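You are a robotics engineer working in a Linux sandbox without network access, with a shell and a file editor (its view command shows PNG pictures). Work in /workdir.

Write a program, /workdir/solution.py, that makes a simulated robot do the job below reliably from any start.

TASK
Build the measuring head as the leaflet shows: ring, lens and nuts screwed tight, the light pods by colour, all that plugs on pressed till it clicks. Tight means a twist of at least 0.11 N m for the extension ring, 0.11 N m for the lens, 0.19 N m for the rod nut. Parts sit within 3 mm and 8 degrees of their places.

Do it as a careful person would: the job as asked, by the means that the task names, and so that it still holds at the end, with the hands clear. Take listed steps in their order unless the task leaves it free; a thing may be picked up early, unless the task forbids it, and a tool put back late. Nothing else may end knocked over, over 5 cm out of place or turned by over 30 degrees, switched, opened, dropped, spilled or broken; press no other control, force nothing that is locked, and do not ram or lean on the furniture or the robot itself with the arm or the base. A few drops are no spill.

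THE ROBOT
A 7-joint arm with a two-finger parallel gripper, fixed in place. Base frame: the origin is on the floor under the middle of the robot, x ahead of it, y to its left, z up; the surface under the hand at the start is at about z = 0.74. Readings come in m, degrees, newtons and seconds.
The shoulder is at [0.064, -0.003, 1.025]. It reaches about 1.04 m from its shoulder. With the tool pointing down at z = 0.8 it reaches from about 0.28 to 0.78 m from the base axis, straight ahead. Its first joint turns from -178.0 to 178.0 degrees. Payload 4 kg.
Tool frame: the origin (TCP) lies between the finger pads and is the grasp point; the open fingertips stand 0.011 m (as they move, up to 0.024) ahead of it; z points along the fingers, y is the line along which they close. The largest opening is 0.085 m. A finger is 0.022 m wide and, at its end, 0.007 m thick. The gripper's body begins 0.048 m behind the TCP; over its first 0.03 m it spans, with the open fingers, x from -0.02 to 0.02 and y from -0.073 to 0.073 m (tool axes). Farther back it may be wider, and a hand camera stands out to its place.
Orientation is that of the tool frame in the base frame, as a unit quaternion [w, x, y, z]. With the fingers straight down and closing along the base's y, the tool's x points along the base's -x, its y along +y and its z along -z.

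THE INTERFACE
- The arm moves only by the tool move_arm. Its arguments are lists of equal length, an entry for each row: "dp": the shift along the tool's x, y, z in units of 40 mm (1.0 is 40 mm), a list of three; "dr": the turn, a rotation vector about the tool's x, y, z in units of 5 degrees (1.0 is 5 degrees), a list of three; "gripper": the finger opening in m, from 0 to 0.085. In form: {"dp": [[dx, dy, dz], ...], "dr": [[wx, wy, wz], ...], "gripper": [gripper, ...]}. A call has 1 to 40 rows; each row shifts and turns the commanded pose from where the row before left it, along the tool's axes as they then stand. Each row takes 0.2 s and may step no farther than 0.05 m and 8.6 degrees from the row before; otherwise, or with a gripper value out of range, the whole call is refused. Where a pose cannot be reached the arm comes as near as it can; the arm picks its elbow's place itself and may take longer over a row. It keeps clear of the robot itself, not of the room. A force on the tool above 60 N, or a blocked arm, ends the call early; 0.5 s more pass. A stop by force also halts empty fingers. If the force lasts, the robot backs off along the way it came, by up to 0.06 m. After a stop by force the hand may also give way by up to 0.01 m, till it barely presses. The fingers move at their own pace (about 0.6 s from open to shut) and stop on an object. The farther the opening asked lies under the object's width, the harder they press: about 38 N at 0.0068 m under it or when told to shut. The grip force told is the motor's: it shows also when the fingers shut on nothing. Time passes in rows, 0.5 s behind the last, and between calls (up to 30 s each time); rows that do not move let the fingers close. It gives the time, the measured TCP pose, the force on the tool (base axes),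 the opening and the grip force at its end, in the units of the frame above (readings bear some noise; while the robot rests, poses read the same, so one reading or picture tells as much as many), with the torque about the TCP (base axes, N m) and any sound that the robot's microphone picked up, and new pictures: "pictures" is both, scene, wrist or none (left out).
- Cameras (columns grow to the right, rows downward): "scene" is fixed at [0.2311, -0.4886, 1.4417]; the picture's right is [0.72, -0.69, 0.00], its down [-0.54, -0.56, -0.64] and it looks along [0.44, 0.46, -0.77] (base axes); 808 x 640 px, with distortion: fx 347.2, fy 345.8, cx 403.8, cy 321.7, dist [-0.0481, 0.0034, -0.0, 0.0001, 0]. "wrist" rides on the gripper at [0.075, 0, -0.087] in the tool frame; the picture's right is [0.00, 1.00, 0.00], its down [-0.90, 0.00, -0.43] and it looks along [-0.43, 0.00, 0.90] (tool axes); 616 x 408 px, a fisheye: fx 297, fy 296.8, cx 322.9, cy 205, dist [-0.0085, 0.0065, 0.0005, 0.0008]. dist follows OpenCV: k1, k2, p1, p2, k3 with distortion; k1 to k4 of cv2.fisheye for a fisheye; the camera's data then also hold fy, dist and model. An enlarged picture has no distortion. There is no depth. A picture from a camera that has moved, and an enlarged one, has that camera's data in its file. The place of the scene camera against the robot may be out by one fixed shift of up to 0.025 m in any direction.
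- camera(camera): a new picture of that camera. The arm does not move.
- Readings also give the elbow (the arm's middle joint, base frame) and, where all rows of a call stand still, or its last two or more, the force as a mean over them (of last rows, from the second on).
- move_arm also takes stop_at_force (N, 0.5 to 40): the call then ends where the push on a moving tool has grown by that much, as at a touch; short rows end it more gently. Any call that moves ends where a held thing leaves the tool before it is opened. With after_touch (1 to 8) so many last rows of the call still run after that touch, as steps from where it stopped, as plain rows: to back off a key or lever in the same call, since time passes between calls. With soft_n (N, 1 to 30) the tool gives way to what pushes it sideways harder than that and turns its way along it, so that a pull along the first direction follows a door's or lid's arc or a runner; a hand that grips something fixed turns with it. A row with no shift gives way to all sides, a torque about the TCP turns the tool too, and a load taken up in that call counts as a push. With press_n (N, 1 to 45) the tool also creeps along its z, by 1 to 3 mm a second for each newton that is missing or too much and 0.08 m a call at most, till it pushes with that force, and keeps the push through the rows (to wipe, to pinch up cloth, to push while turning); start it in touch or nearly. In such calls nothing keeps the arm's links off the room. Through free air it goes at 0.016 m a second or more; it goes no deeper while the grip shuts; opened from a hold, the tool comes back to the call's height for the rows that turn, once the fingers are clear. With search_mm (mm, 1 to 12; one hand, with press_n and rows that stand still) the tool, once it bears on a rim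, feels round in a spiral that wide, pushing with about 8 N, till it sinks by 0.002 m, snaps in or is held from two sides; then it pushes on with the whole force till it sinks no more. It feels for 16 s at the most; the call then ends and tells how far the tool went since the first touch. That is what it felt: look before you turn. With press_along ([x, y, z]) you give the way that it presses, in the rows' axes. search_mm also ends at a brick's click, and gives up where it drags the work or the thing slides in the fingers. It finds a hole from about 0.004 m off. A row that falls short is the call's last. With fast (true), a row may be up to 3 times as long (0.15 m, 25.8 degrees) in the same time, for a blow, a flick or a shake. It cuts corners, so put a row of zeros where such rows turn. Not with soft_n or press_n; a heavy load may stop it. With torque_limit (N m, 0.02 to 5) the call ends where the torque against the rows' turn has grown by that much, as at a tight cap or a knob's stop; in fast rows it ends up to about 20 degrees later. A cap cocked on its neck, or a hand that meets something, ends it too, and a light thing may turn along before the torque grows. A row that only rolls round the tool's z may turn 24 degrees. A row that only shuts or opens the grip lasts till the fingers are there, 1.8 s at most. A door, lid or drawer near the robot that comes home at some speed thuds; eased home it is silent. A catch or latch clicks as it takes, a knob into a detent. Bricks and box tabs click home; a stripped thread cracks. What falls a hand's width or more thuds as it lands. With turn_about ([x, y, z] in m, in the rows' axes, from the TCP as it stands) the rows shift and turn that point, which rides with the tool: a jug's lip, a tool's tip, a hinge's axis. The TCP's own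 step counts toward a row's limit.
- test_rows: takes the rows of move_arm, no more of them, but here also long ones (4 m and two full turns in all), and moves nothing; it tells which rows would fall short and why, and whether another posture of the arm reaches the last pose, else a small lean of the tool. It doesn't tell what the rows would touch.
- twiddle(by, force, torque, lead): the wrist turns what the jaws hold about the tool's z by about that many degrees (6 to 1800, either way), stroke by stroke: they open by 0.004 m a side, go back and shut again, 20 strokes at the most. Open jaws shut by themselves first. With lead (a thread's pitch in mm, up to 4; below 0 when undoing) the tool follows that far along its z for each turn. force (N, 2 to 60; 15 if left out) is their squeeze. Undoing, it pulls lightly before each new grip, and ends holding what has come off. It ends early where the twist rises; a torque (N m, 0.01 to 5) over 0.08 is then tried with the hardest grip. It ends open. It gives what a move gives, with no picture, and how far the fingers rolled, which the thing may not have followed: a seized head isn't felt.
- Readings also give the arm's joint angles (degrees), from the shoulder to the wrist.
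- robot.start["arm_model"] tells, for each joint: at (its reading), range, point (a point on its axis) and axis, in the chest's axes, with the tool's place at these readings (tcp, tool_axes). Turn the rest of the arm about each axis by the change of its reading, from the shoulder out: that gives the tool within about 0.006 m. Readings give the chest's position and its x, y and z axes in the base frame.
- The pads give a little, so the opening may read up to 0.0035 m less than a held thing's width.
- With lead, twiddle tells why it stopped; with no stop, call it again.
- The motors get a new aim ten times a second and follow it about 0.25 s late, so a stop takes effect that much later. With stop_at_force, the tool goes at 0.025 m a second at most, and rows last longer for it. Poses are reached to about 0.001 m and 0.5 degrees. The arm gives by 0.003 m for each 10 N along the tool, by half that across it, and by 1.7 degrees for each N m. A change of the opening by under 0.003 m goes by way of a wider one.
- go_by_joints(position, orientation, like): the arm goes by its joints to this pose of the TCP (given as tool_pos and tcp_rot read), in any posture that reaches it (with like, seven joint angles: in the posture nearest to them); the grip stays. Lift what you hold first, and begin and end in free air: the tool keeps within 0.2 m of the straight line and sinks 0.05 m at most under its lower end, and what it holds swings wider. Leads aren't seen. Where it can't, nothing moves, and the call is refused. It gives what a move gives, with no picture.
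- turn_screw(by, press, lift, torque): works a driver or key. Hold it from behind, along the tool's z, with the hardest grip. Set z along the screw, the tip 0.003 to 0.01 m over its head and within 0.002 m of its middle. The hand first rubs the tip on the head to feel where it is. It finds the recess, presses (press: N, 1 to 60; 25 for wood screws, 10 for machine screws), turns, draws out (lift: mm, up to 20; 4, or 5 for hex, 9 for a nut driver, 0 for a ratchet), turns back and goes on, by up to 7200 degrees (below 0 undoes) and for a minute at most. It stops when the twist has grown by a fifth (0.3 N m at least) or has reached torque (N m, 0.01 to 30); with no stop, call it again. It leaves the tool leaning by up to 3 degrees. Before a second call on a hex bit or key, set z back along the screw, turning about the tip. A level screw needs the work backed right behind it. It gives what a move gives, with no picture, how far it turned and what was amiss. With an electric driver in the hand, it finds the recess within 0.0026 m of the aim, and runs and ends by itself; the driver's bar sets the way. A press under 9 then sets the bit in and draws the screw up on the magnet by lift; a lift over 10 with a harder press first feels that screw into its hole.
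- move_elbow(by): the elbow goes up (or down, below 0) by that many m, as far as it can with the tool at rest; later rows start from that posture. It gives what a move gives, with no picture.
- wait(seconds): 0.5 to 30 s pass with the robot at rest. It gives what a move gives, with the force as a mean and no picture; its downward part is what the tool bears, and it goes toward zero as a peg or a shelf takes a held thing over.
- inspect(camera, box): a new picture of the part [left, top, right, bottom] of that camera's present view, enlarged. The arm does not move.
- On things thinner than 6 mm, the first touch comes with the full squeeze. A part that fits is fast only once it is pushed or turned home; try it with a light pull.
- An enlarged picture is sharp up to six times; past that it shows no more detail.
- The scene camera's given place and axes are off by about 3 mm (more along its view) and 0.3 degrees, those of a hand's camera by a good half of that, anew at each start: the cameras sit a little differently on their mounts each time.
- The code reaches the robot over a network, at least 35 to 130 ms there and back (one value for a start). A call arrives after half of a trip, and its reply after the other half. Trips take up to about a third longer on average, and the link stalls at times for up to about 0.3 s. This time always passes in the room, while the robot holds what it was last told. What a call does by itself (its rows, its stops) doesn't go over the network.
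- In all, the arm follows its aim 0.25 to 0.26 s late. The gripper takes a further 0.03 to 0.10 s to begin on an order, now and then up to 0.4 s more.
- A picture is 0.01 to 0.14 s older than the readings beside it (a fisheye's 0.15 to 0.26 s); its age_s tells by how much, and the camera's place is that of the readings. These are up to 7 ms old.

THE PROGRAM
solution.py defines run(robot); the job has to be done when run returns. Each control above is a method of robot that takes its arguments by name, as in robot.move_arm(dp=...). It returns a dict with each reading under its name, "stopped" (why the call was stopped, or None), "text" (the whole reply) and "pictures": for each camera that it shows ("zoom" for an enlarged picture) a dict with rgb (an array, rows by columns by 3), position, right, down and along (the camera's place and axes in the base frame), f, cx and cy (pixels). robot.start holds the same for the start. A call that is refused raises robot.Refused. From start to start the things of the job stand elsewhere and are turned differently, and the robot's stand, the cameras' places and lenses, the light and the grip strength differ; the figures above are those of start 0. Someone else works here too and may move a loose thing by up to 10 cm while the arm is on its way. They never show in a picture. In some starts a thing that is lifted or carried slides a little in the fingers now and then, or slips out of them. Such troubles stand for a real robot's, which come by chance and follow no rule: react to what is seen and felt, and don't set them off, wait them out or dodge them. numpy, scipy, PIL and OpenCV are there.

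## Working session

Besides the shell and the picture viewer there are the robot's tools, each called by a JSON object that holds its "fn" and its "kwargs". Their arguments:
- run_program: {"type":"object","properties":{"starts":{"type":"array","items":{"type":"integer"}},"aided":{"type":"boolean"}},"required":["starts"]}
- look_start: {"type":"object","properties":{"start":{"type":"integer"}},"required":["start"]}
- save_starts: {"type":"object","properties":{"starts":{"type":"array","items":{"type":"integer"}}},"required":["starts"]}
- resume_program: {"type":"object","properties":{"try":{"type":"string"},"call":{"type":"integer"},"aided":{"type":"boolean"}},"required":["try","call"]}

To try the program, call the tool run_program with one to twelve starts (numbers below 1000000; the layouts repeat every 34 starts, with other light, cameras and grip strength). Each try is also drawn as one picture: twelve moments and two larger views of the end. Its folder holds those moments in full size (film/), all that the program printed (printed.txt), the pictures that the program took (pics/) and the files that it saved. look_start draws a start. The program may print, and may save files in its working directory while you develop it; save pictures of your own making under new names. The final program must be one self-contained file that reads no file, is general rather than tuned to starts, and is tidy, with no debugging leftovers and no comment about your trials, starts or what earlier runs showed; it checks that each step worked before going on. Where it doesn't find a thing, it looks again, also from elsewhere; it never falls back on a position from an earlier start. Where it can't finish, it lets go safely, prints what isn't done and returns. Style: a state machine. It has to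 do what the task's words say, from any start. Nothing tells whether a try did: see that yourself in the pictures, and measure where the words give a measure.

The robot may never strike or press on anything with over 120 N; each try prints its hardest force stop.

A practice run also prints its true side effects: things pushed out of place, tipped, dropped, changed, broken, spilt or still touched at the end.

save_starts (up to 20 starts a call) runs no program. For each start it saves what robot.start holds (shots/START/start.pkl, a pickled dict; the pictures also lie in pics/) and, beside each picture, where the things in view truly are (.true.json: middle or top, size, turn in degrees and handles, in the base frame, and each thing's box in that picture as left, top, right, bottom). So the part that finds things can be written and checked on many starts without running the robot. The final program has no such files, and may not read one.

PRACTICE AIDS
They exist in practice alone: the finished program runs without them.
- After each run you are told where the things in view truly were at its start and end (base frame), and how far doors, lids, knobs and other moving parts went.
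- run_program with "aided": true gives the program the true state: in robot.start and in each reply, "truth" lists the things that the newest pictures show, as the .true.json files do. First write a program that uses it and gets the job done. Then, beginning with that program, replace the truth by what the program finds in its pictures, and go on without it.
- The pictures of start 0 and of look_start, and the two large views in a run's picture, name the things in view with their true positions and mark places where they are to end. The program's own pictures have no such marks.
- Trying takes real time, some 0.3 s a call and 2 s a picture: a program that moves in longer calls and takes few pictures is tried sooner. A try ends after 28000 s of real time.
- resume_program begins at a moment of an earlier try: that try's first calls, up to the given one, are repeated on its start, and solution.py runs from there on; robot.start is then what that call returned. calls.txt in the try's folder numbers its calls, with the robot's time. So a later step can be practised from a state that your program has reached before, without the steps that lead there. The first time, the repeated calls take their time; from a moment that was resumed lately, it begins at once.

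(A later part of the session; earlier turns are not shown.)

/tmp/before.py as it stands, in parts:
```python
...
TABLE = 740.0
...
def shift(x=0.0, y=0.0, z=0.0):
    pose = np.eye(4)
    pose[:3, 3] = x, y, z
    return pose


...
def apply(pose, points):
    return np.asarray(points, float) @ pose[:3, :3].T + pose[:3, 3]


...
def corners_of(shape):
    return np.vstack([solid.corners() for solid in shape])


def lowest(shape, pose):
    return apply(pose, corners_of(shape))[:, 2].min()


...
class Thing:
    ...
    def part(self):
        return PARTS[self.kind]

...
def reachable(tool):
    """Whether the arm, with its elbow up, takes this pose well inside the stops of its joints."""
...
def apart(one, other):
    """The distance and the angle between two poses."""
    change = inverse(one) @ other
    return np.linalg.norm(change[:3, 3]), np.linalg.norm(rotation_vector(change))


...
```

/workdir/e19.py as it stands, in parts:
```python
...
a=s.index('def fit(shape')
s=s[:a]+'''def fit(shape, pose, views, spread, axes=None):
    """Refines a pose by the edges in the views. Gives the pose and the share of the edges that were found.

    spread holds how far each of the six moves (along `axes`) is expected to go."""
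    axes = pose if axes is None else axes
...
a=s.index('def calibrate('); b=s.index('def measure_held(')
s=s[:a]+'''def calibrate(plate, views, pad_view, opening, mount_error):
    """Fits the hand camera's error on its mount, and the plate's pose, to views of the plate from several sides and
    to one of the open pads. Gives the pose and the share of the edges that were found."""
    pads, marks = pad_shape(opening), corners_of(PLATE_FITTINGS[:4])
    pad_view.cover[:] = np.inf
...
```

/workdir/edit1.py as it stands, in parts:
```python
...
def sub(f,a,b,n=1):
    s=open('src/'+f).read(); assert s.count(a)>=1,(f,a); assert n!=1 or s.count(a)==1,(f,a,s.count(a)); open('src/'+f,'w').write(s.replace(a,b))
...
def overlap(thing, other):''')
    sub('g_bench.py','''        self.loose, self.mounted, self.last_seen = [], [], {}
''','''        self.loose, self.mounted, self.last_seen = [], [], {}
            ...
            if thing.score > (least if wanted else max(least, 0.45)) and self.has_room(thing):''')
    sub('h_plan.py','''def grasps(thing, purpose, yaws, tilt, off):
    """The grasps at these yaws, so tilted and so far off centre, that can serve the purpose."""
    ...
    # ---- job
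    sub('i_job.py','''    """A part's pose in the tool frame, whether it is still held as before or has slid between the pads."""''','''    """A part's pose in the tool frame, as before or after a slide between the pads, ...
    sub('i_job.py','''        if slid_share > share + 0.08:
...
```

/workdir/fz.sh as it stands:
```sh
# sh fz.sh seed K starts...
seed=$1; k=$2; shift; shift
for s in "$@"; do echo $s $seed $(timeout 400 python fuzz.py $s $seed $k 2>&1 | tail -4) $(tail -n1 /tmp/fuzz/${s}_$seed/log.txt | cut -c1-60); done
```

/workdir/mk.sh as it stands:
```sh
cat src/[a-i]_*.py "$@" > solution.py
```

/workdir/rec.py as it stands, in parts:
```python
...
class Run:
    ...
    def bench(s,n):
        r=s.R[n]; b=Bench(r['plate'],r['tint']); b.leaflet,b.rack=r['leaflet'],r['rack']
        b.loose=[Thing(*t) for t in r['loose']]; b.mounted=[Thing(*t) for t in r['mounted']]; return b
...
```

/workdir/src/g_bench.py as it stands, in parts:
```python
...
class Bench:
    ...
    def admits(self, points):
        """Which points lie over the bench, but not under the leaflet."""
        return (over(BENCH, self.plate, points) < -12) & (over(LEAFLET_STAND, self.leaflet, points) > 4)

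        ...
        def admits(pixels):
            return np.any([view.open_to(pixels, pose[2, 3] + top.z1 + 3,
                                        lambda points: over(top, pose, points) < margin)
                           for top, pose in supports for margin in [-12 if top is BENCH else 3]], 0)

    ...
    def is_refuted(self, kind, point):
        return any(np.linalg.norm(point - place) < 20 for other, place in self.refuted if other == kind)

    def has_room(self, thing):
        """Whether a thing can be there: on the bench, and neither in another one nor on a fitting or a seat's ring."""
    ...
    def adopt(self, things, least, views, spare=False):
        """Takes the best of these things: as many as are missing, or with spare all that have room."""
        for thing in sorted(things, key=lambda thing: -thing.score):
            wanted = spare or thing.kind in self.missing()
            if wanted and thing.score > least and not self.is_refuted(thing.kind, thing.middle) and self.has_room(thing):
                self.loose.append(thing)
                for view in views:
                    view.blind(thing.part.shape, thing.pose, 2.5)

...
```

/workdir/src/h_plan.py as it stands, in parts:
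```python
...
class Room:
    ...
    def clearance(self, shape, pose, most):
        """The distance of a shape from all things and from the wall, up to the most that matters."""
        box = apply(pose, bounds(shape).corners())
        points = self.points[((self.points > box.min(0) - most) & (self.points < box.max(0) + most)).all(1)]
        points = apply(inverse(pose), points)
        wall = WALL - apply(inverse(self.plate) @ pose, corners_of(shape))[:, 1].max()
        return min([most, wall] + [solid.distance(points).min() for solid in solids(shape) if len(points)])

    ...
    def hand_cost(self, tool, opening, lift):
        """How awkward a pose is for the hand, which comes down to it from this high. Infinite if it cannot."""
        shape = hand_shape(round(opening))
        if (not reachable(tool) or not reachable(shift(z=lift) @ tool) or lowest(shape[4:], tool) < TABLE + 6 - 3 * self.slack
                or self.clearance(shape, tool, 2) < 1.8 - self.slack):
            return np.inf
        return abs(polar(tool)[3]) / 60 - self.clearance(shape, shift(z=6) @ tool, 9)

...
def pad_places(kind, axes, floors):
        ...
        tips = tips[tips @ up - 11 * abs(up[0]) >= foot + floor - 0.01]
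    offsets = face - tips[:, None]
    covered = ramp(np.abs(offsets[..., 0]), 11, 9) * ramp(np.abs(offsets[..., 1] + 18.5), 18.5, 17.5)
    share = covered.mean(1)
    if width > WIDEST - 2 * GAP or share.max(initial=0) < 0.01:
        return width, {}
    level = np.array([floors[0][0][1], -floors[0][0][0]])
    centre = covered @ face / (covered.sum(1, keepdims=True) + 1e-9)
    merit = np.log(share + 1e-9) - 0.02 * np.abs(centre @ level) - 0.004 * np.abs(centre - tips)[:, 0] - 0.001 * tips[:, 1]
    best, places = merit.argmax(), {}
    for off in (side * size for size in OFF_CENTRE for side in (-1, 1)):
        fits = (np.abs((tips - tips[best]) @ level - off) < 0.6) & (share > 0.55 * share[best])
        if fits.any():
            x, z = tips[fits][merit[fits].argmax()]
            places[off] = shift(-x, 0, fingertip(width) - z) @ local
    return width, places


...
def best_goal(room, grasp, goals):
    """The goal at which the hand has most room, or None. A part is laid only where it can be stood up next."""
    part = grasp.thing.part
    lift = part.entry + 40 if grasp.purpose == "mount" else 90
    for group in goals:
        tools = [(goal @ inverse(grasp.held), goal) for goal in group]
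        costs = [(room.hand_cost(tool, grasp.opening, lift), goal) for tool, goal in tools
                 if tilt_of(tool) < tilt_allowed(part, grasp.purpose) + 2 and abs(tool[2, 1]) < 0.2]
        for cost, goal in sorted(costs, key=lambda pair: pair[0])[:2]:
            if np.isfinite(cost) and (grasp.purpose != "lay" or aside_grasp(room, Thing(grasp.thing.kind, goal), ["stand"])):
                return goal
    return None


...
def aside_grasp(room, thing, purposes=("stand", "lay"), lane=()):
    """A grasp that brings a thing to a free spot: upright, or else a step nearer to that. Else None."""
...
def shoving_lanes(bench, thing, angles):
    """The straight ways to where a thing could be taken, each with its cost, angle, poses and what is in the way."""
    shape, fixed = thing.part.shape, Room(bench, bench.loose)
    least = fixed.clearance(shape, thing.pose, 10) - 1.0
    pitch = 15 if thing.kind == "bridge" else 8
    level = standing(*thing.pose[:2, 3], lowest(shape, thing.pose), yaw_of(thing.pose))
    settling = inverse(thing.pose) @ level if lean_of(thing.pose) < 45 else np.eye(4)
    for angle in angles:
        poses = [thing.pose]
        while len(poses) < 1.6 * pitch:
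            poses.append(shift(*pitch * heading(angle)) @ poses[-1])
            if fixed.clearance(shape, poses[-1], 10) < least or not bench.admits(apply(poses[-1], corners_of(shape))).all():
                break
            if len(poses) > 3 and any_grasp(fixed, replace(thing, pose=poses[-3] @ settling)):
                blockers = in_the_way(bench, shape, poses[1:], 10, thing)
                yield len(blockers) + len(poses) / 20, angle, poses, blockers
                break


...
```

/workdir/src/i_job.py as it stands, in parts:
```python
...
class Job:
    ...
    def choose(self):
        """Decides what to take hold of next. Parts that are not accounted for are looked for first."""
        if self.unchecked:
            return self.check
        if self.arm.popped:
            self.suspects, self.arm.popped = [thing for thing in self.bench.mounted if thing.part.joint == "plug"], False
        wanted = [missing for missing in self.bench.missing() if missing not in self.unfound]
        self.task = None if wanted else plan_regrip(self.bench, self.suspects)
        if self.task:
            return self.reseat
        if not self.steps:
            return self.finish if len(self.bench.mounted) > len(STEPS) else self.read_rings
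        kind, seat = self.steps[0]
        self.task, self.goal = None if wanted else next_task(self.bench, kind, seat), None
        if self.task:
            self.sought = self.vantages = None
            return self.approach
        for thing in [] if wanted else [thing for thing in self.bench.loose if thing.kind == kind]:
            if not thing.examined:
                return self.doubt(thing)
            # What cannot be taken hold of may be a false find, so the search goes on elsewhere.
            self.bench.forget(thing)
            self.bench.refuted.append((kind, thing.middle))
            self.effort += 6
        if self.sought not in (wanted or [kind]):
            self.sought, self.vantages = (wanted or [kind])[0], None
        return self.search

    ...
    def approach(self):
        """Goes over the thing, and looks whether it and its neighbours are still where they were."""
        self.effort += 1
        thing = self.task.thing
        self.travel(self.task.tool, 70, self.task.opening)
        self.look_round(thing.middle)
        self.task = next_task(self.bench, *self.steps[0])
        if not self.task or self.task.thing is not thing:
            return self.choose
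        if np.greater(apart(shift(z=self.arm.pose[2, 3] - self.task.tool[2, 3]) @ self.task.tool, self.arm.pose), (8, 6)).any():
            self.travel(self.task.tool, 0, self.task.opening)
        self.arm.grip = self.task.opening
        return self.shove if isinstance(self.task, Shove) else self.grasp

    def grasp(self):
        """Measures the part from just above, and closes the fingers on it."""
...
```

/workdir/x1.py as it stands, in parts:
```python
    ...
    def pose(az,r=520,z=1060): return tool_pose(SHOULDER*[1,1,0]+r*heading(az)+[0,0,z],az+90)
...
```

```bash
cd /workdir && python - <<'E'
from edit1 import sub
sub('g_bench.py','''            if wanted and thing.score > least and not self.is_refuted(thing.kind, thing.middle) and self.has_room(thing):
''','''            if (wanted and thing.score > least and not self.is_refuted(thing.kind, thing.middle)
                    and self.has_room(thing)):
''')
sub('h_plan.py','''        if (not reachable(tool) or not reachable(shift(z=lift) @ tool) or lowest(shape[4:], tool) < TABLE + 6 - 3 * self.slack
''','''        if (not reachable(tool) or not reachable(shift(z=lift) @ tool)
                or lowest(shape[4:], tool) < TABLE + 6 - 3 * self.slack
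''')
sub('h_plan.py','''    merit = np.log(share + 1e-9) - 0.02 * np.abs(centre @ level) - 0.004 * np.abs(centre - tips)[:, 0] - 0.001 * tips[:, 1]
''','''    merit = (np.log(share + 1e-9) - 0.02 * np.abs(centre @ level) - 0.004 * np.abs(centre - tips)[:, 0]
             - 0.001 * tips[:, 1])
''')
sub('h_plan.py','''            if np.isfinite(cost) and (grasp.purpose != "lay" or aside_grasp(room, Thing(grasp.thing.kind, goal), ["stand"])):
''','''            if np.isfinite(cost) and (grasp.purpose != "lay"
                                      or aside_grasp(room, Thing(grasp.thing.kind, goal), ["stand"])):
''')
sub('h_plan.py','''            if fixed.clearance(shape, poses[-1], 10) < least or not bench.admits(apply(poses[-1], corners_of(shape))).all():
''','''            if (fixed.clearance(shape, poses[-1], 10) < least
                    or not bench.admits(apply(poses[-1], corners_of(shape))).all()):
''')
sub('i_job.py','''            self.suspects, self.arm.popped = [thing for thing in self.bench.mounted if thing.part.joint == "plug"], False
''','''            self.suspects = [thing for thing in self.bench.mounted if thing.part.joint == "plug"]
            self.arm.popped = False
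''')
sub('i_job.py','''        if np.greater(apart(shift(z=self.arm.pose[2, 3] - self.task.tool[2, 3]) @ self.task.tool, self.arm.pose), (8, 6)).any():
''','''        over_it = shift(z=self.arm.pose[2, 3] - self.task.tool[2, 3]) @ self.task.tool
        if np.greater(apart(over_it, self.arm.pose), (8, 6)).any():
''')
E
sh mk.sh; awk 'length>120 {print FILENAME": "FNR": "$0}' src/*.py
python - <<'E'
import ast,difflib
def u(p):
    return ast.unparse(ast.parse(open(p).read())).split('\n')
for l in difflib.unified_diff(u('/tmp/before.py'),u('/workdir/solution.py'),lineterm='',n=0): print(l[:170])
# unused names
import re,collections
s=open('/workdir/solution.py').read(); t=ast.parse(s)
names=[n.name for n in ast.walk(t) if isinstance(n,(ast.FunctionDef,ast.ClassDef))]+[x.id for n in t.body if isinstance(n,ast.Assign) for tt in n.targets for x in ast.walk(tt) if isinstance(x,ast.Name)]+[a.name for n in t.body if isinstance(n,(ast.Import,ast.ImportFrom)) for a in n.names]
print([n for n in set(names) if len(re.findall(r'\b'+n+r'\b',s))<2])
attrs=set(re.findall(r'self\.(\w+)',s)); print([a for a in attrs if len(re.findall(r'\.'+a+r'\b',s))<2 and a not in names])
E
diff /tmp/before.py solution.py | grep '^>' | cut -c1-125
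```

```text
--- 
+++ 
@@ -742 +742 @@
-    """For each way of resting, the pose on a flat top that edges alone bear out best: for a part of the top's colour."""
+    """For a part of a flat top's own colour: for each way of resting, the pose that edges alone bear out best."""
@@ -779 +779 @@
-    """The likely poses of a part that lies anyhow near a point, each with the share of its edges that the views show."""
+    """The likely poses of a part that lies anyhow near a point, each with the share of its edges in the views."""
@@ -915 +915 @@
-        """Rolls slowly with the hardest grip, backwards if the torque is below 0. Tells whether the twist rose to it."""
+        """Rolls slowly with the hardest grip, backwards if the torque is below 0. Tells whether it was reached."""
@@ -1403 +1403 @@
-    """The straight ways to where a thing could be taken: each with its cost, angle, poses and loose things in the way."""
+    """The straight ways to where a thing could be taken, each with its cost, angle, poses and what is in the way."""
@@ -1485 +1485 @@
-    """A part's pose in the tool frame, as before or after a slide between the pads, and the share of its edges found."""
+    """A part's pose in the tool frame, where it may have slid between the pads, and the share of its edges found."""
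@@ -1611 +1611 @@
-        """Measures how the part lies in the fingers. Tells how far it has slid and turned; endless if it is not seen."""
+        """Measures how the part lies in the fingers. Tells how far it has slid and turned; endless if unseen."""
@@ -1687 +1687,2 @@
-            self.suspects, self.arm.popped = ([thing for thing in self.bench.mounted if thing.part.joint == 'plug'], False)
+            self.suspects = [thing for thing in self.bench.mounted if thing.part.joint == 'plug']
+            self.arm.popped = False
@@ -1751 +1752,2 @@
-        if np.greater(apart(shift(z=self.arm.pose[2, 3] - self.task.tool[2, 3]) @ self.task.tool, self.arm.pose), (8, 6)).any():
+        over_it = shift(z=self.arm.pose[2, 3] - self.task.tool[2, 3]) @ self.task.tool
+        if np.greater(apart(over_it, self.arm.pose), (8, 6)).any():
['numpy']
['MOST_EFFORT', 'SEARCH_ORDER']
>                 points.append(np.stack([0 * z + self.x + self.r * np.cos(b),
>                                         0 * z + self.y + self.r * np.sin(b), z], 1))
>         return outside([np.abs(points[..., 0] - self.x) - self.length / 2,
>                         np.abs(points[..., 1] - self.y) - self.width / 2,
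>     profile = cv2.remap(smoothed(view, 1.1), grid[..., 0], grid[..., 1], cv2.INTER_LINEAR,
>                         borderMode=cv2.BORDER_REPLICATE)
>         trials = [best_by_colour(slab_shape, resting(slab_shape, UPRIGHT, yaw, point), view, 40)
>                   for yaw in range(0, 180, 10)]
>     """For a part of a flat top's own colour: for each way of resting, the pose that edges alone bear out best."""
>             scores = (edge_scores(view, slopes, moves @ pose, points, ways)
>                       * view.shows(place(moves @ pose, points))).mean(1)
>     """The likely poses of a part that lies anyhow near a point, each with the share of its edges in the views."""
>         """Rolls slowly with the hardest grip, backwards if the torque is below 0. Tells whether it was reached."""
>         known = [(PLATE, self.plate), (RACK, self.rack)] + [(t.part.shape, t.pose)
>                                                             for t in self.mounted if t not in without]
>         supports = [(top, pose) for top, pose in self.supports()[-1 if kind == "bridge" else 0:]
>                     if top.colour != part.key]
>             return np.any([view.open_to(pixels, pose[2, 3] + top.z1 + 3,
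>                                         lambda points: over(top, pose, points) < margin)
>             sunk = -min(top.distance(apply(inverse(at) @ pose, skin_of(part.shape))).min()
>                         for top, at in self.supports())
>         fittings += [(Disc(8, 9, 16, "", x, y), t.pose)
>                      for t in self.mounted if t.kind == "bridge" for x, y in POD_PINS]
>             if (wanted and thing.score > least and not self.is_refuted(thing.kind, thing.middle)
>                     and self.has_room(thing)):
>         points = np.vstack([apply(bench.leaflet, leaflet_skin())]
>                            + [apply(pose, skin_of(shape)) for shape, pose in known])
>         return all(lowest(shape, tool @ held) > TABLE + 56 + margin
>                    and self.clearance(shape, tool @ held, margin) >= margin
>         if (not reachable(tool) or not reachable(shift(z=lift) @ tool)
>                 or lowest(shape[4:], tool) < TABLE + 6 - 3 * self.slack
>                      for a in np.linspace(-half, half, int(half / 2) + 4)
>                      for b in np.linspace(-0.48, 0.48, 12)])[:, ::2]
>     merit = (np.log(share + 1e-9) - 0.02 * np.abs(centre @ level) - 0.004 * np.abs(centre - tips)[:, 0]
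>              - 0.001 * tips[:, 1])
>             floors = tuple((tuple(np.round(u, 3)), f)
>                            for u, f in ((turned[2, :3:2], min(part.floor, 2.5)), (up, floor)))
>             if np.isfinite(cost) and (grasp.purpose != "lay"
>                                       or aside_grasp(room, Thing(grasp.thing.kind, goal), ["stand"])):
>     return [thing for thing in bench.loose
>             if thing is not but and min(distance(thing, pose) for pose in poses) < margin]
>     return [shift(*behind - heading(angle) * (PLAY + (7 if side % 180 else 11))
>                   + [0, 0, 11 * abs(np.sin(np.radians(tilt)))])
>     """The straight ways to where a thing could be taken, each with its cost, angle, poses and what is in the way."""
>             if (fixed.clearance(shape, poses[-1], 10) < least
>                     or not bench.admits(apply(poses[-1], corners_of(shape))).all()):
>     """A part's pose in the tool frame, where it may have slid between the pads, and the share of its edges found."""
>         """Measures how the part lies in the fingers. Tells how far it has slid and turned; endless if unseen."""
>             goal = best_goal(room, replace(task, purpose=purpose),
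>                              kept + goals_for(part, purpose, self.steps[0][1], spots))
>             self.views += [arm.look(from_polar(angle, away, TABLE)[:3, 3], size)
>                            for away, size in ((400, 440), (740, 520))]
>             self.suspects = [thing for thing in self.bench.mounted if thing.part.joint == "plug"]
>             self.arm.popped = False
>             grid = apply(bench.plate, [[x, y, 0] for x in range(-480, 481, 240) for y in (-130, 70, 270)
>                                        if x or y < 200])
>         over_it = shift(z=self.arm.pose[2, 3] - self.task.tool[2, 3]) @ self.task.tool
>         if np.greater(apart(over_it, self.arm.pose), (8, 6)).any():
```

```bash
cd /workdir && export OMP_NUM_THREADS=1 && sh mk.sh devlog.py && (timeout 300 python mock.py 55 | tail -2; tail -n1 /tmp/mock/log.txt) & 
cd /workdir && export OMP_NUM_THREADS=1 && sleep 2 && timeout 400 sh fz.sh 11 1 42 63; wait; cd /workdir; sh mk.sh; python -c "import solution; print('ok')"; md5sum solution.py; cp solution.py final_v1.py
```

```text
The measuring head is built.
 1014 c440  END real 19 s cpu 19 pics 149
42 11 The measuring head is built. 1291 c483 END real 18 s cpu 19 pics 164
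63 11 The measuring head is built. 1919 c731 END real 21 s cpu 21 pics 239
ok
87f462430e3b62af94ac4a63cdc1f6eb  solution.py
```

{"fn": "run_program", "kwargs": {"starts": [204,205,206,207,208,209,210,211,212,213], "aided": false}}

```text
start 204: the program ran to its end; ended at 1118 s after 418 calls; force stops 0; side effects: none; picture: runs/037_start204/film.png
truly, at the start (base frame, m): spacer tube middle [0.521, 0.317, 0.785], turned -86.0 degrees; spacer tube middle [0.524, 0.271, 0.785], turned -86.0 degrees; light bridge middle [0.576, -0.453, 0.748], turned -166.0 degrees; camera middle [0.33, 0.151, 0.755], turned -12.0 degrees; extension ring middle [0.398, 0.178, 0.748], turned -105.0 degrees; lens middle [0.439, 0.249, 0.758], turned 175.0 degrees; filter middle [0.603, 0.329, 0.745], turned 21.0 degrees; line laser middle [0.345, 0.248, 0.761], turned 81.0 degrees; line laser middle [0.339, 0.203, 0.761], turned -81.0 degrees; light driver middle [0.449, 0.105, 0.749], turned -130.0 degrees; rod nut middle [0.574, -0.183, 0.747], turned 161.0 degrees; rod nut middle [0.595, -0.251, 0.747], turned -102.0 degrees; light pod middle [0.549, -0.267, 0.747], turned -11.0 degrees; light pod middle [0.376, -0.15, 0.747], turned 65.0 degrees; light pod middle [0.455, -0.327, 0.747], turned -91.0 degrees; light pod middle [0.515, -0.197, 0.747], turned -108.0 degrees
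truly, at the end (base frame, m): spacer tube middle [0.498, -0.13, 0.787], turned -130.0 degrees; spacer tube middle [0.498, 0.033, 0.787], turned -116.0 degrees; light bridge middle [0.49, -0.048, 0.83], turned -90.0 degrees; camera middle [0.49, -0.048, 0.767], turned 0.0 degrees; extension ring middle [0.49, -0.048, 0.786], turned -131.0 degrees; lens middle [0.49, -0.048, 0.809], turned 150.0 degrees; filter middle [0.49, -0.048, 0.827], turned -9.0 degrees; line laser middle [0.444, -0.1, 0.773], turned 35.0 degrees; line laser middle [0.444, 0.004, 0.773], turned -111.0 degrees; light driver middle [0.444, -0.048, 0.761], turned -90.0 degrees; rod nut middle [0.498, 0.034, 0.839], turned 155.0 degrees; rod nut middle [0.498, -0.13, 0.839], turned -109.0 degrees; light pod middle [0.473, -0.015, 0.84], turned 19.0 degrees; light pod middle [0.473, -0.081, 0.84], turned 80.0 degrees; light pod middle [0.507, -0.081, 0.84], turned -61.0 degrees; light pod middle [0.507, -0.015, 0.84], turned -93.0 degrees
The measuring head is built.

start 205: the program ran to its end; ended at 1256 s after 469 calls; force stops 0; side effects: none; picture: runs/037_start205/film.png
truly, at the start (base frame, m): spacer tube middle [0.307, 0.641, 0.785], turned -45.0 degrees; spacer tube middle [0.339, 0.608, 0.785], turned -45.0 degrees; light bridge middle [0.739, 0.133, 0.748], turned 16.0 degrees; camera middle [0.254, 0.573, 0.755], turned 88.0 degrees; extension ring middle [0.174, 0.499, 0.748], turned -54.0 degrees; lens middle [0.085, 0.562, 0.758], turned -173.0 degrees; filter middle [0.305, 0.739, 0.745], turned -96.0 degrees; line laser middle [0.329, 0.295, 0.761], turned -146.0 degrees; line laser middle [0.466, 0.343, 0.773], turned 138.0 degrees; light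 driver middle [0.436, 0.488, 0.749], turned -61.0 degrees; rod nut middle [0.395, 0.285, 0.747], turned 121.0 degrees; rod nut middle [0.517, 0.179, 0.747], turned -44.0 degrees; light pod middle [0.516, 0.023, 0.747], turned -56.0 degrees; light pod middle [0.467, 0.235, 0.747], turned 144.0 degrees; light pod middle [0.604, 0.062, 0.747], turned 13.0 degrees; light pod middle [0.487, 0.122, 0.747], turned 103.0 degrees
truly, at the end (base frame, m): spacer tube middle [0.399, 0.447, 0.787], turned -45.0 degrees; light bridge middle [0.452, 0.383, 0.83], turned -45.0 degrees; camera middle [0.451, 0.383, 0.767], turned 45.0 degrees; lens middle [0.451, 0.383, 0.809], turned 147.0 degrees; filter middle [0.451, 0.383, 0.827], turned -160.0 degrees; line laser middle [0.382, 0.388, 0.773], turned -146.0 degrees; line laser middle [0.455, 0.314, 0.773], turned 151.0 degrees; light driver middle [0.419, 0.351, 0.761], turned -45.0 degrees; rod nut middle [0.399, 0.447, 0.839], turned 116.0 degrees; rod nut middle [0.515, 0.331, 0.839], turned -50.0 degrees; light pod middle [0.416, 0.395, 0.84], turned -11.0 degrees; light pod middle [0.463, 0.348, 0.84], turned 159.0 degrees; light pod middle [0.487, 0.372, 0.84], turned 88.0 degrees; light pod middle [0.44, 0.419, 0.84], turned 133.0 degrees; leaflet middle [0.597, 0.582, 0.873], turned -38.0 degrees; peg board middle [0.355, 0.592, 0.749], turned -45.0 degrees
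The measuring head is built.

start 206: the program ran to its end; ended at 1137 s after 427 calls; force stops 0; side effects: none; picture: runs/037_start206/film.png
truly, at the start (base frame, m): spacer tube middle [0.616, 0.175, 0.785], turned -102.0 degrees; spacer tube middle [0.606, 0.13, 0.785], turned -102.0 degrees; light bridge middle [0.672, -0.535, 0.748], turned 102.0 degrees; camera middle [0.301, 0.0, 0.755], turned 54.0 degrees; extension ring middle [0.371, -0.09, 0.748], turned 135.0 degrees; lens middle [0.503, 0.091, 0.758], turned -9.0 degrees; filter middle [0.575, -0.129, 0.745], turned 162.0 degrees; line laser middle [0.482, 0.018, 0.761], turned 178.0 degrees; line laser middle [0.392, -0.206, 0.761], turned -52.0 degrees; light driver middle [0.475, -0.019, 0.749], turned 168.0 degrees; rod nut middle [0.401, -0.269, 0.747], turned -114.0 degrees; rod nut middle [0.519, -0.393, 0.747], turned -28.0 degrees; light pod middle [0.355, -0.473, 0.747], turned 109.0 degrees; light pod middle [0.352, -0.36, 0.747], turned -112.0 degrees; light pod middle [0.498, -0.451, 0.747], turned 11.0 degrees; light pod middle [0.582, -0.291, 0.747], turned 28.0 degrees
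truly, at the end (base frame, m): spacer tube middle [0.498, -0.28, 0.787], turned -146.0 degrees; spacer tube middle [0.498, -0.116, 0.787], turned -132.0 degrees; light bridge middle [0.49, -0.199, 0.83], turned -90.0 degrees; camera middle [0.49, -0.198, 0.767], turned 90.0 degrees; extension ring middle [0.49, -0.198, 0.786], turned 124.0 degrees; lens middle [0.49, -0.198, 0.809], turned -50.0 degrees; filter middle [0.49, -0.198, 0.827], turned 148.0 degrees; line laser middle [0.444, -0.25, 0.773], turned 178.0 degrees; line laser middle [0.444, -0.146, 0.773], turned -36.0 degrees; light driver middle [0.444, -0.198, 0.761], turned 90.0 degrees; rod nut middle [0.498, -0.116, 0.839], turned -147.0 degrees; rod nut middle [0.498, -0.28, 0.839], turned -32.0 degrees; light pod middle [0.473, -0.166, 0.84], turned 153.0 degrees; light pod middle [0.473, -0.232, 0.84], turned -97.0 degrees; light pod middle [0.507, -0.232, 0.84], turned 11.0 degrees; light pod middle [0.507, -0.166, 0.84], turned 28.0 degrees
The measuring head is built.

start 207: the program ran to its end; ended at 1118 s after 388 calls; force stops 0; side effects: none; picture: runs/037_start207/film.png
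truly, at the start (base frame, m): spacer tube middle [0.659, 0.141, 0.785], turned -90.0 degrees; spacer tube middle [0.659, 0.095, 0.785], turned -90.0 degrees; light bridge middle [0.698, -0.41, 0.748], turned 98.0 degrees; camera middle [0.514, 0.141, 0.755], turned 106.0 degrees; extension ring middle [0.378, 0.176, 0.748], turned -122.0 degrees; lens middle [0.387, 0.251, 0.758], turned -93.0 degrees; filter middle [0.575, 0.031, 0.745], turned -99.0 degrees; line laser middle [0.595, 0.204, 0.761], turned 27.0 degrees; line laser middle [0.445, 0.031, 0.761], turned -161.0 degrees; light driver middle [0.639, -0.15, 0.749], turned 72.0 degrees; rod nut middle [0.476, -0.315, 0.747], turned -29.0 degrees; rod nut middle [0.563, -0.438, 0.747], turned 167.0 degrees; light pod middle [0.39, -0.394, 0.747], turned -146.0 degrees; light pod middle [0.522, -0.248, 0.747], turned -119.0 degrees; light pod middle [0.518, -0.47, 0.747], turned -107.0 degrees; light pod middle [0.36, -0.327, 0.747], turned -46.0 degrees
truly, at the end (base frame, m): spacer tube middle [0.547, -0.18, 0.787], turned -120.0 degrees; spacer tube middle [0.548, -0.016, 0.787], turned -105.0 degrees; light bridge middle [0.54, -0.099, 0.83], turned -90.0 degrees; camera middle [0.54, -0.098, 0.767], turned 90.0 degrees; extension ring middle [0.54, -0.098, 0.786], turned -164.0 degrees; lens middle [0.54, -0.098, 0.809], turned -148.0 degrees; filter middle [0.54, -0.098, 0.827], turned 172.0 degrees; line laser middle [0.494, -0.15, 0.773], turned 12.0 degrees; line laser middle [0.494, -0.046, 0.773], turned -163.0 degrees; light driver middle [0.494, -0.098, 0.761], turned 90.0 degrees; rod nut middle [0.548, -0.016, 0.839], turned -19.0 degrees; rod nut middle [0.548, -0.18, 0.839], turned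 178.0 degrees; light pod middle [0.523, -0.066, 0.84], turned -116.0 degrees; light pod middle [0.523, -0.132, 0.84], turned -45.0 degrees; light pod middle [0.557, -0.132, 0.84], turned -107.0 degrees; light pod middle [0.557, -0.066, 0.84], turned -16.0 degrees
The measuring head is built.

start 208: the program ran to its end; ended at 1250 s after 468 calls; force stops 0; side effects: none; picture: runs/037_start208/film.png
truly, at the start (base frame, m): spacer tube middle [0.55, 0.076, 0.785], turned -59.0 degrees; spacer tube middle [0.574, 0.037, 0.785], turned -59.0 degrees; light bridge middle [0.583, -0.521, 0.748], turned 70.0 degrees; camera middle [0.601, -0.142, 0.755], turned -76.0 degrees; extension ring middle [0.433, 0.021, 0.748], turned -166.0 degrees; lens middle [0.436, 0.152, 0.758], turned 12.0 degrees; filter middle [0.62, 0.174, 0.745], turned 99.0 degrees; line laser middle [0.748, 0.078, 0.761], turned -67.0 degrees; line laser middle [0.528, -0.3, 0.761], turned 60.0 degrees; light driver middle [0.366, 0.138, 0.749], turned 166.0 degrees; rod nut middle [0.558, -0.237, 0.747], turned -74.0 degrees; rod nut middle [0.404, -0.469, 0.747], turned -112.0 degrees; light pod middle [0.306, -0.327, 0.747], turned -65.0 degrees; light pod middle [0.397, -0.308, 0.747], turned 96.0 degrees; light pod middle [0.349, -0.434, 0.747], turned -45.0 degrees; light pod middle [0.42, -0.394, 0.747], turned 118.0 degrees
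truly, at the end (base frame, m): spacer tube middle [0.498, -0.231, 0.787], turned -104.0 degrees; light bridge middle [0.49, -0.148, 0.83], turned -90.0 degrees; camera middle [0.49, -0.148, 0.767], turned -90.0 degrees; lens middle [0.49, -0.148, 0.809], turned -14.0 degrees; filter middle [0.49, -0.148, 0.827], turned 68.0 degrees; line laser middle [0.444, -0.2, 0.773], turned 179.0 degrees; line laser middle [0.444, -0.096, 0.773], turned 75.0 degrees; light driver middle [0.444, -0.148, 0.761], turned 90.0 degrees; rod nut middle [0.498, -0.066, 0.839], turned -111.0 degrees; rod nut middle [0.498, -0.23, 0.839], turned -101.0 degrees; light pod middle [0.473, -0.115, 0.84], turned -20.0 degrees; light pod middle [0.473, -0.181, 0.84], turned 111.0 degrees; light pod middle [0.507, -0.181, 0.84], turned -31.0 degrees; light pod middle [0.507, -0.115, 0.84], turned 149.0 degrees; peg board middle [0.586, 0.017, 0.749], turned -59.0 degrees; leaflet middle [0.796, -0.164, 0.873], turned -94.0 degrees
The measuring head is built.

start 209: the program ran to its end; ended at 1163 s after 438 calls; force stops 0; side effects: none; picture: runs/037_start209/film.png
truly, at the start (base frame, m): spacer tube middle [0.323, 0.594, 0.785], turned -80.0 degrees; spacer tube middle [0.331, 0.548, 0.785], turned -80.0 degrees; light bridge middle [0.825, 0.179, 0.748], turned -153.0 degrees; camera middle [0.362, 0.238, 0.755], turned 56.0 degrees; extension ring middle [0.172, 0.406, 0.748], turned -110.0 degrees; lens middle [0.254, 0.451, 0.758], turned -109.0 degrees; filter middle [0.158, 0.584, 0.745], turned 165.0 degrees; line laser middle [0.164, 0.507, 0.761], turned 122.0 degrees; line laser middle [0.371, 0.372, 0.759], turned -145.0 degrees; light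 driver middle [0.058, 0.487, 0.749], turned 58.0 degrees; rod nut middle [0.663, 0.214, 0.747], turned -105.0 degrees; rod nut middle [0.64, 0.269, 0.747], turned -44.0 degrees; light pod middle [0.593, 0.146, 0.747], turned 45.0 degrees; light pod middle [0.45, 0.105, 0.747], turned -38.0 degrees; light pod middle [0.621, -0.043, 0.747], turned -159.0 degrees; light pod middle [0.578, 0.069, 0.747], turned -41.0 degrees
truly, at the end (base frame, m): spacer tube middle [0.399, 0.376, 0.787], turned -94.0 degrees; light bridge middle [0.451, 0.313, 0.83], turned -45.0 degrees; camera middle [0.451, 0.313, 0.767], turned 45.0 degrees; lens middle [0.451, 0.313, 0.809], turned -120.0 degrees; filter middle [0.451, 0.313, 0.827], turned 135.0 degrees; line laser middle [0.382, 0.317, 0.773], turned 91.0 degrees; line laser middle [0.455, 0.243, 0.773], turned 99.0 degrees; light driver middle [0.419, 0.28, 0.761], turned -45.0 degrees; rod nut middle [0.515, 0.26, 0.839], turned -113.0 degrees; rod nut middle [0.399, 0.376, 0.839], turned -51.0 degrees; light pod middle [0.415, 0.324, 0.84], turned 75.0 degrees; light pod middle [0.462, 0.278, 0.84], turned -23.0 degrees; light pod middle [0.486, 0.302, 0.84], turned -129.0 degrees; light pod middle [0.439, 0.348, 0.84], turned -41.0 degrees; peg board middle [0.335, 0.526, 0.749], turned -80.0 degrees; leaflet middle [0.599, 0.611, 0.873], turned -42.0 degrees
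The measuring head is built.

start 210: the program ran to its end; ended at 1246 s after 467 calls; force stops 0; side effects: none; picture: runs/037_start210/film.png
truly, at the start (base frame, m): spacer tube middle [0.338, 0.6, 0.785], turned -49.0 degrees; spacer tube middle [0.368, 0.565, 0.785], turned -49.0 degrees; light bridge middle [0.757, 0.194, 0.748], turned -85.0 degrees; camera middle [0.536, 0.555, 0.755], turned 107.0 degrees; extension ring middle [0.183, 0.409, 0.748], turned -157.0 degrees; lens middle [0.323, 0.497, 0.758], turned -85.0 degrees; filter middle [0.365, 0.263, 0.745], turned -126.0 degrees; line laser middle [0.334, 0.399, 0.761], turned 40.0 degrees; line laser middle [0.558, 0.408, 0.761], turned -49.0 degrees; light driver middle [0.186, 0.598, 0.749], turned -38.0 degrees; rod nut middle [0.556, 0.182, 0.747], turned 95.0 degrees; rod nut middle [0.664, 0.077, 0.747], turned -78.0 degrees; light pod middle [0.597, 0.214, 0.747], turned -144.0 degrees; light pod middle [0.461, 0.139, 0.747], turned -165.0 degrees; light pod middle [0.631, -0.007, 0.747], turned -47.0 degrees; light pod middle [0.56, 0.111, 0.747], turned -60.0 degrees
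truly, at the end (base frame, m): spacer tube middle [0.55, 0.295, 0.787], turned -78.0 degrees; spacer tube middle [0.434, 0.412, 0.787], turned -65.0 degrees; light bridge middle [0.487, 0.348, 0.83], turned -45.0 degrees; camera middle [0.486, 0.348, 0.767], turned 135.0 degrees; extension ring middle [0.486, 0.348, 0.786], turned 178.0 degrees; lens middle [0.486, 0.348, 0.809], turned -95.0 degrees; filter middle [0.486, 0.348, 0.827], turned -125.0 degrees; line laser middle [0.417, 0.352, 0.773], turned 25.0 degrees; line laser middle [0.491, 0.279, 0.773], turned -51.0 degrees; light driver middle [0.454, 0.315, 0.761], turned -45.0 degrees; rod nut middle [0.434, 0.412, 0.839], turned 101.0 degrees; rod nut middle [0.55, 0.296, 0.839], turned -66.0 degrees; light pod middle [0.451, 0.359, 0.84], turned -111.0 degrees; light pod middle [0.498, 0.312, 0.84], turned -149.0 degrees; light pod middle [0.522, 0.337, 0.84], turned 13.0 degrees; light pod middle [0.475, 0.383, 0.84], turned -45.0 degrees
The measuring head is built.

start 211: the program ran to its end; ended at 1417 s after 573 calls; force stops 0; side effects: none; picture: runs/037_start211/film.png
truly, at the start (base frame, m): spacer tube middle [0.283, 0.604, 0.785], turned -62.0 degrees; spacer tube middle [0.304, 0.563, 0.785], turned -62.0 degrees; light bridge middle [0.774, 0.13, 0.748], turned 129.0 degrees; camera middle [0.459, 0.119, 0.755], turned -129.0 degrees; extension ring middle [0.153, 0.451, 0.748], turned 57.0 degrees; lens middle [0.1, 0.636, 0.758], turned -37.0 degrees; filter middle [0.342, 0.249, 0.745], turned -168.0 degrees; line laser middle [0.283, 0.711, 0.761], turned 112.0 degrees; line laser middle [0.28, 0.442, 0.761], turned 163.0 degrees; light driver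 middle [0.396, 0.696, 0.749], turned 157.0 degrees; rod nut middle [0.601, 0.164, 0.747], turned -91.0 degrees; rod nut middle [0.518, 0.071, 0.747], turned 8.0 degrees; light pod middle [0.43, 0.048, 0.747], turned -5.0 degrees; light pod middle [0.517, 0.134, 0.747], turned 117.0 degrees; light pod middle [0.54, 0.019, 0.747], turned 5.0 degrees; light pod middle [0.582, 0.084, 0.747], turned -56.0 degrees
truly, at the end (base frame, m): spacer tube middle [0.515, 0.26, 0.787], turned -107.0 degrees; spacer tube middle [0.399, 0.376, 0.787], turned -78.0 degrees; light bridge middle [0.452, 0.313, 0.83], turned -45.0 degrees; camera middle [0.451, 0.313, 0.767], turned -135.0 degrees; lens middle [0.451, 0.313, 0.809], turned -73.0 degrees; filter middle [0.451, 0.313, 0.827], turned -168.0 degrees; line laser middle [0.455, 0.243, 0.773], turned 86.0 degrees; line laser middle [0.382, 0.317, 0.773], turned 87.0 degrees; light driver middle [0.419, 0.28, 0.761], turned 135.0 degrees; rod nut middle [0.399, 0.376, 0.839], turned -81.0 degrees; rod nut middle [0.515, 0.26, 0.839], turned 2.0 degrees; light pod middle [0.416, 0.324, 0.84], turned 39.0 degrees; light pod middle [0.463, 0.277, 0.84], turned 132.0 degrees; light pod middle [0.487, 0.301, 0.84], turned 6.0 degrees; light pod middle [0.44, 0.348, 0.84], turned -42.0 degrees; leaflet middle [0.65, 0.477, 0.873], turned -41.0 degrees
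The measuring head is built.

start 212: the program ran to its end; ended at 1464 s after 574 calls; force stops 0; side effects: none; picture: runs/037_start212/film.png
truly, at the start (base frame, m): spacer tube middle [0.281, 0.543, 0.785], turned -58.0 degrees; spacer tube middle [0.305, 0.504, 0.785], turned -58.0 degrees; light bridge middle [0.851, 0.07, 0.748], turned -99.0 degrees; camera middle [0.465, 0.111, 0.755], turned -151.0 degrees; extension ring middle [0.098, 0.395, 0.748], turned 22.0 degrees; lens middle [0.124, 0.575, 0.758], turned -63.0 degrees; filter middle [0.284, 0.255, 0.745], turned -29.0 degrees; line laser middle [0.201, 0.368, 0.761], turned 118.0 degrees; line laser middle [0.483, 0.323, 0.773], turned -100.0 degrees; light driver middle [0.388, 0.753, 0.749], turned -125.0 degrees; rod nut middle [0.599, 0.27, 0.747], turned -79.0 degrees; rod nut middle [0.717, 0.092, 0.747], turned 61.0 degrees; light pod middle [0.521, 0.082, 0.747], turned 38.0 degrees; light pod middle [0.473, 0.017, 0.747], turned 11.0 degrees; light pod middle [0.584, -0.058, 0.747], turned 123.0 degrees; light pod middle [0.545, -0.032, 0.747], turned -78.0 degrees
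truly, at the end (base frame, m): spacer tube middle [0.434, 0.341, 0.787], turned -73.0 degrees; light bridge middle [0.486, 0.277, 0.83], turned -45.0 degrees; camera middle [0.486, 0.277, 0.767], turned -135.0 degrees; lens middle [0.486, 0.277, 0.809], turned -118.0 degrees; filter middle [0.486, 0.277, 0.827], turned -45.0 degrees; line laser middle [0.417, 0.282, 0.773], turned 79.0 degrees; line laser middle [0.491, 0.208, 0.773], turned -79.0 degrees; light driver middle [0.454, 0.245, 0.761], turned 135.0 degrees; rod nut middle [0.434, 0.341, 0.839], turned -81.0 degrees; rod nut middle [0.55, 0.225, 0.839], turned 54.0 degrees; light pod middle [0.451, 0.289, 0.84], turned 53.0 degrees; light pod middle [0.497, 0.242, 0.84], turned 41.0 degrees; light pod middle [0.521, 0.266, 0.84], turned 154.0 degrees; light pod middle [0.475, 0.313, 0.84], turned -63.0 degrees; leaflet middle [0.715, 0.406, 0.873], turned -35.0 degrees; peg board middle [0.317, 0.485, 0.749], turned -58.0 degrees
The measuring head is built.

start 213: the program ran to its end; ended at 1206 s after 480 calls; force stops 0; side effects: none; picture: runs/037_start213/film.png
truly, at the start (base frame, m): spacer tube middle [0.486, 0.519, 0.785], turned -49.0 degrees; spacer tube middle [0.517, 0.484, 0.785], turned -49.0 degrees; light bridge middle [0.735, 0.251, 0.748], turned -37.0 degrees; camera middle [0.582, 0.117, 0.755], turned -67.0 degrees; extension ring middle [0.397, 0.182, 0.748], turned 129.0 degrees; lens middle [0.252, 0.384, 0.758], turned 27.0 degrees; filter middle [0.444, 0.559, 0.745], turned -144.0 degrees; line laser middle [0.629, 0.39, 0.761], turned -151.0 degrees; line laser middle [0.6, 0.366, 0.761], turned -31.0 degrees; light driver middle [0.272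, 0.443, 0.749], turned -53.0 degrees; rod nut middle [0.683, 0.124, 0.747], turned -41.0 degrees; rod nut middle [0.773, 0.086, 0.747], turned 143.0 degrees; light pod middle [0.721, -0.004, 0.747], turned 124.0 degrees; light pod middle [0.642, 0.094, 0.747], turned 64.0 degrees; light pod middle [0.869, -0.039, 0.747], turned -85.0 degrees; light pod middle [0.523, 0.04, 0.747], turned 100.0 degrees
truly, at the end (base frame, m): spacer tube middle [0.505, 0.341, 0.787], turned -64.0 degrees; light bridge middle [0.558, 0.277, 0.83], turned -45.0 degrees; camera middle [0.557, 0.277, 0.767], turned 45.0 degrees; lens middle [0.557, 0.277, 0.809], turned 0.0 degrees; filter middle [0.557, 0.277, 0.827], turned 156.0 degrees; line laser middle [0.561, 0.208, 0.773], turned -146.0 degrees; line laser middle [0.488, 0.282, 0.773], turned -28.0 degrees; light driver middle [0.525, 0.245, 0.761], turned -45.0 degrees; rod nut middle [0.505, 0.341, 0.839], turned -33.0 degrees; rod nut middle [0.621, 0.225, 0.839], turned 129.0 degrees; light pod middle [0.522, 0.288, 0.84], turned 155.0 degrees; light pod middle [0.569, 0.242, 0.84], turned 79.0 degrees; light pod middle [0.593, 0.266, 0.84], turned -46.0 degrees; light pod middle [0.547, 0.312, 0.84], turned 131.0 degrees; peg board middle [0.532, 0.467, 0.749], turned -49.0 degrees; leaflet middle [0.729, 0.506, 0.873], turned -41.0 degrees
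The measuring head is built.
```

```bash
cd /workdir; ls runs/037_start204 runs/037_start204/film; head -c 1500 runs/037_start204/calls.txt; echo; wc runs/037_start204/calls.txt; grep -n -i "torque_limit" runs/037_start204/calls.txt | cut -c1-400 | head
```

```text
runs/037_start204:
calls.txt
film
film.png
pics
printed.txt
solution.py

runs/037_start204/film:
00_0s.png
01_43s.png
02_76s.png
03_101s.png
04_188s.png
05_240s.png
06_378s.png
07_442s.png
08_550s.png
09_746s.png
10_952s.png
11_1118s.png
1 1.0 s move_arm
2 7.8 s move_arm
3 7.8 s inspect
4 7.9 s inspect
5 10.7 s move_arm
6 10.8 s inspect
7 10.9 s inspect
8 13.7 s move_arm
9 13.8 s inspect
10 13.9 s inspect
11 16.6 s move_arm
12 16.8 s inspect
13 16.9 s inspect
14 19.7 s move_arm
15 19.8 s inspect
16 19.9 s inspect
17 22.7 s move_arm
18 22.7 s inspect
19 22.8 s inspect
20 42.8 s move_arm
21 42.9 s inspect
22 43.0 s inspect
23 47.2 s move_arm
24 47.3 s inspect
25 47.4 s inspect
26 47.5 s inspect
27 51.7 s move_arm
28 51.8 s inspect
29 51.9 s inspect
30 71.2 s move_arm
31 71.2 s inspect
32 74.3 s move_arm
33 74.4 s inspect
34 76.4 s move_arm
35 77.4 s move_arm
36 79.0 s move_arm
37 82.2 s move_arm
38 82.2 s inspect
39 82.5 s inspect
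40 83.4 s move_arm
41 86.3 s move_arm
42 87.3 s move_arm
43 87.4 s inspect
44 89.2 s move_arm
45 90.4 s move_arm
46 91.4 s move_arm
47 93.6 s move_arm
48 93.6 s inspect
49 96.9 s move_arm
50 97.0 s inspect
51 100.7 s move_arm
52 100.8 s inspect
53 101.9 s move_arm
54 103.2 s move_arm
55 104.2 s move_arm
56 105.1 s move_arm
57 106.1 s move_arm
58 107.1 s move_arm
59 108.8 s move_arm
60 112.0 s move_arm
61 112.1 s inspect
62 112.2 s inspect
63 114.6 s move_arm
64 115.6 s move_arm
65 116.6 s move_arm
66 117.6 s move_arm
67 118.5 s move_arm
68 119.5 s move_arm
69 120.5 s move_arm
70 120.5 s inspect
71 122.8 s move_arm
72 187.5 s twiddle
73 212.8 s twiddle
74 216.7 s move_arm
75 217.7 s move_arm
76 220.8 s move_arm
77 221.8 s move_arm
78 223.8 s move_arm
79 223.9 s inspect
80 227.7 s move_
 418 1672 8573 runs/037_start204/calls.txt
```

View /workdir/runs/037_start204/film.png

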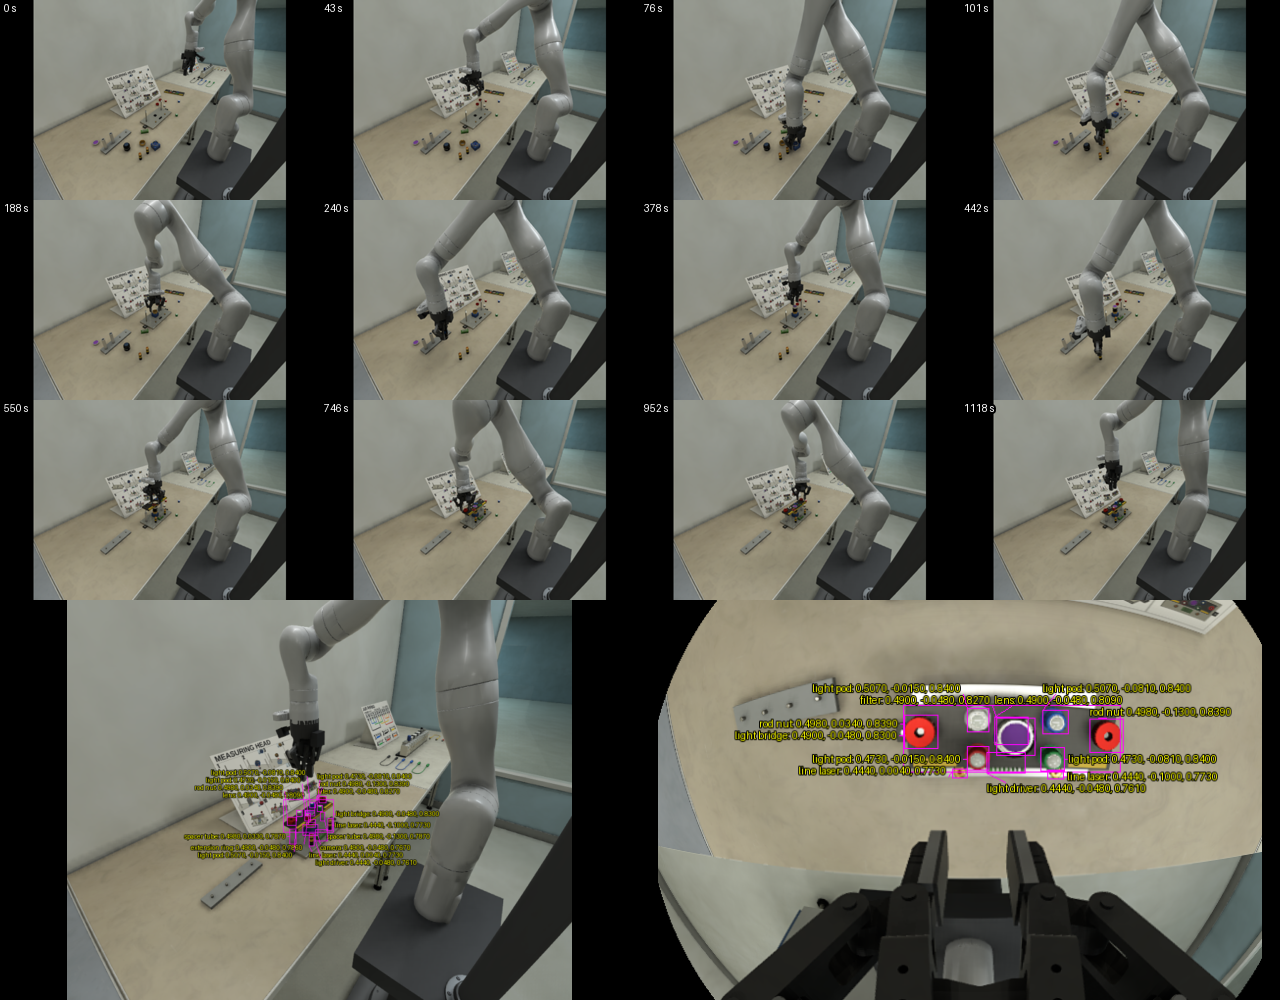

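```bash
cd /workdir && md5sum solution.py final_v1.py runs/037_start204/solution.py && cat sheet.py && ls runs/037_start204/pics | tail -8 && ls runs/037_start204/pics | wc -l && cat runs/037_start2*/printed.txt
```

```text
87f462430e3b62af94ac4a63cdc1f6eb  solution.py
87f462430e3b62af94ac4a63cdc1f6eb  final_v1.py
87f462430e3b62af94ac4a63cdc1f6eb  runs/037_start204/solution.py
import sys, cv2, numpy as np
def sheet(files, cols, out, scale=1.0, crop=None):
    ims=[]
    for f in files:
        im=cv2.imread(f)
        if crop: im=im[crop[1]:crop[3],crop[0]:crop[2]]
        if scale!=1: im=cv2.resize(im,None,fx=scale,fy=scale,interpolation=cv2.INTER_AREA if scale<1 else cv2.INTER_CUBIC)
        im=im.copy()
        cv2.putText(im,f[-34:],(4,14),cv2.FONT_HERSHEY_SIMPLEX,0.45,(0,255,255),1)
        ims.append(im)
    h=max(i.shape[0] for i in ims); w=max(i.shape[1] for i in ims)
    rows=(len(ims)+cols-1)//cols
    S=np.zeros((rows*h,cols*w,3),np.uint8)
    for k,i in enumerate(ims):
        S[(k//cols)*h:(k//cols)*h+i.shape[0],(k%cols)*w:(k%cols)*w+i.shape[1]]=i
    cv2.imwrite(out,S)
if __name__=='__main__':
    sheet(sys.argv[4:],int(sys.argv[2]),sys.argv[1],float(sys.argv[3]))
446_zoom.json
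446_zoom.png
447_zoom.json
447_zoom.png
449_zoom.json
449_zoom.png
456_zoom.json
456_zoom.png
248
The measuring head is built.
The measuring head is built.
The measuring head is built.
The measuring head is built.
The measuring head is built.
The measuring head is built.
The measuring head is built.
The measuring head is built.
The measuring head is built.
The measuring head is built.
```

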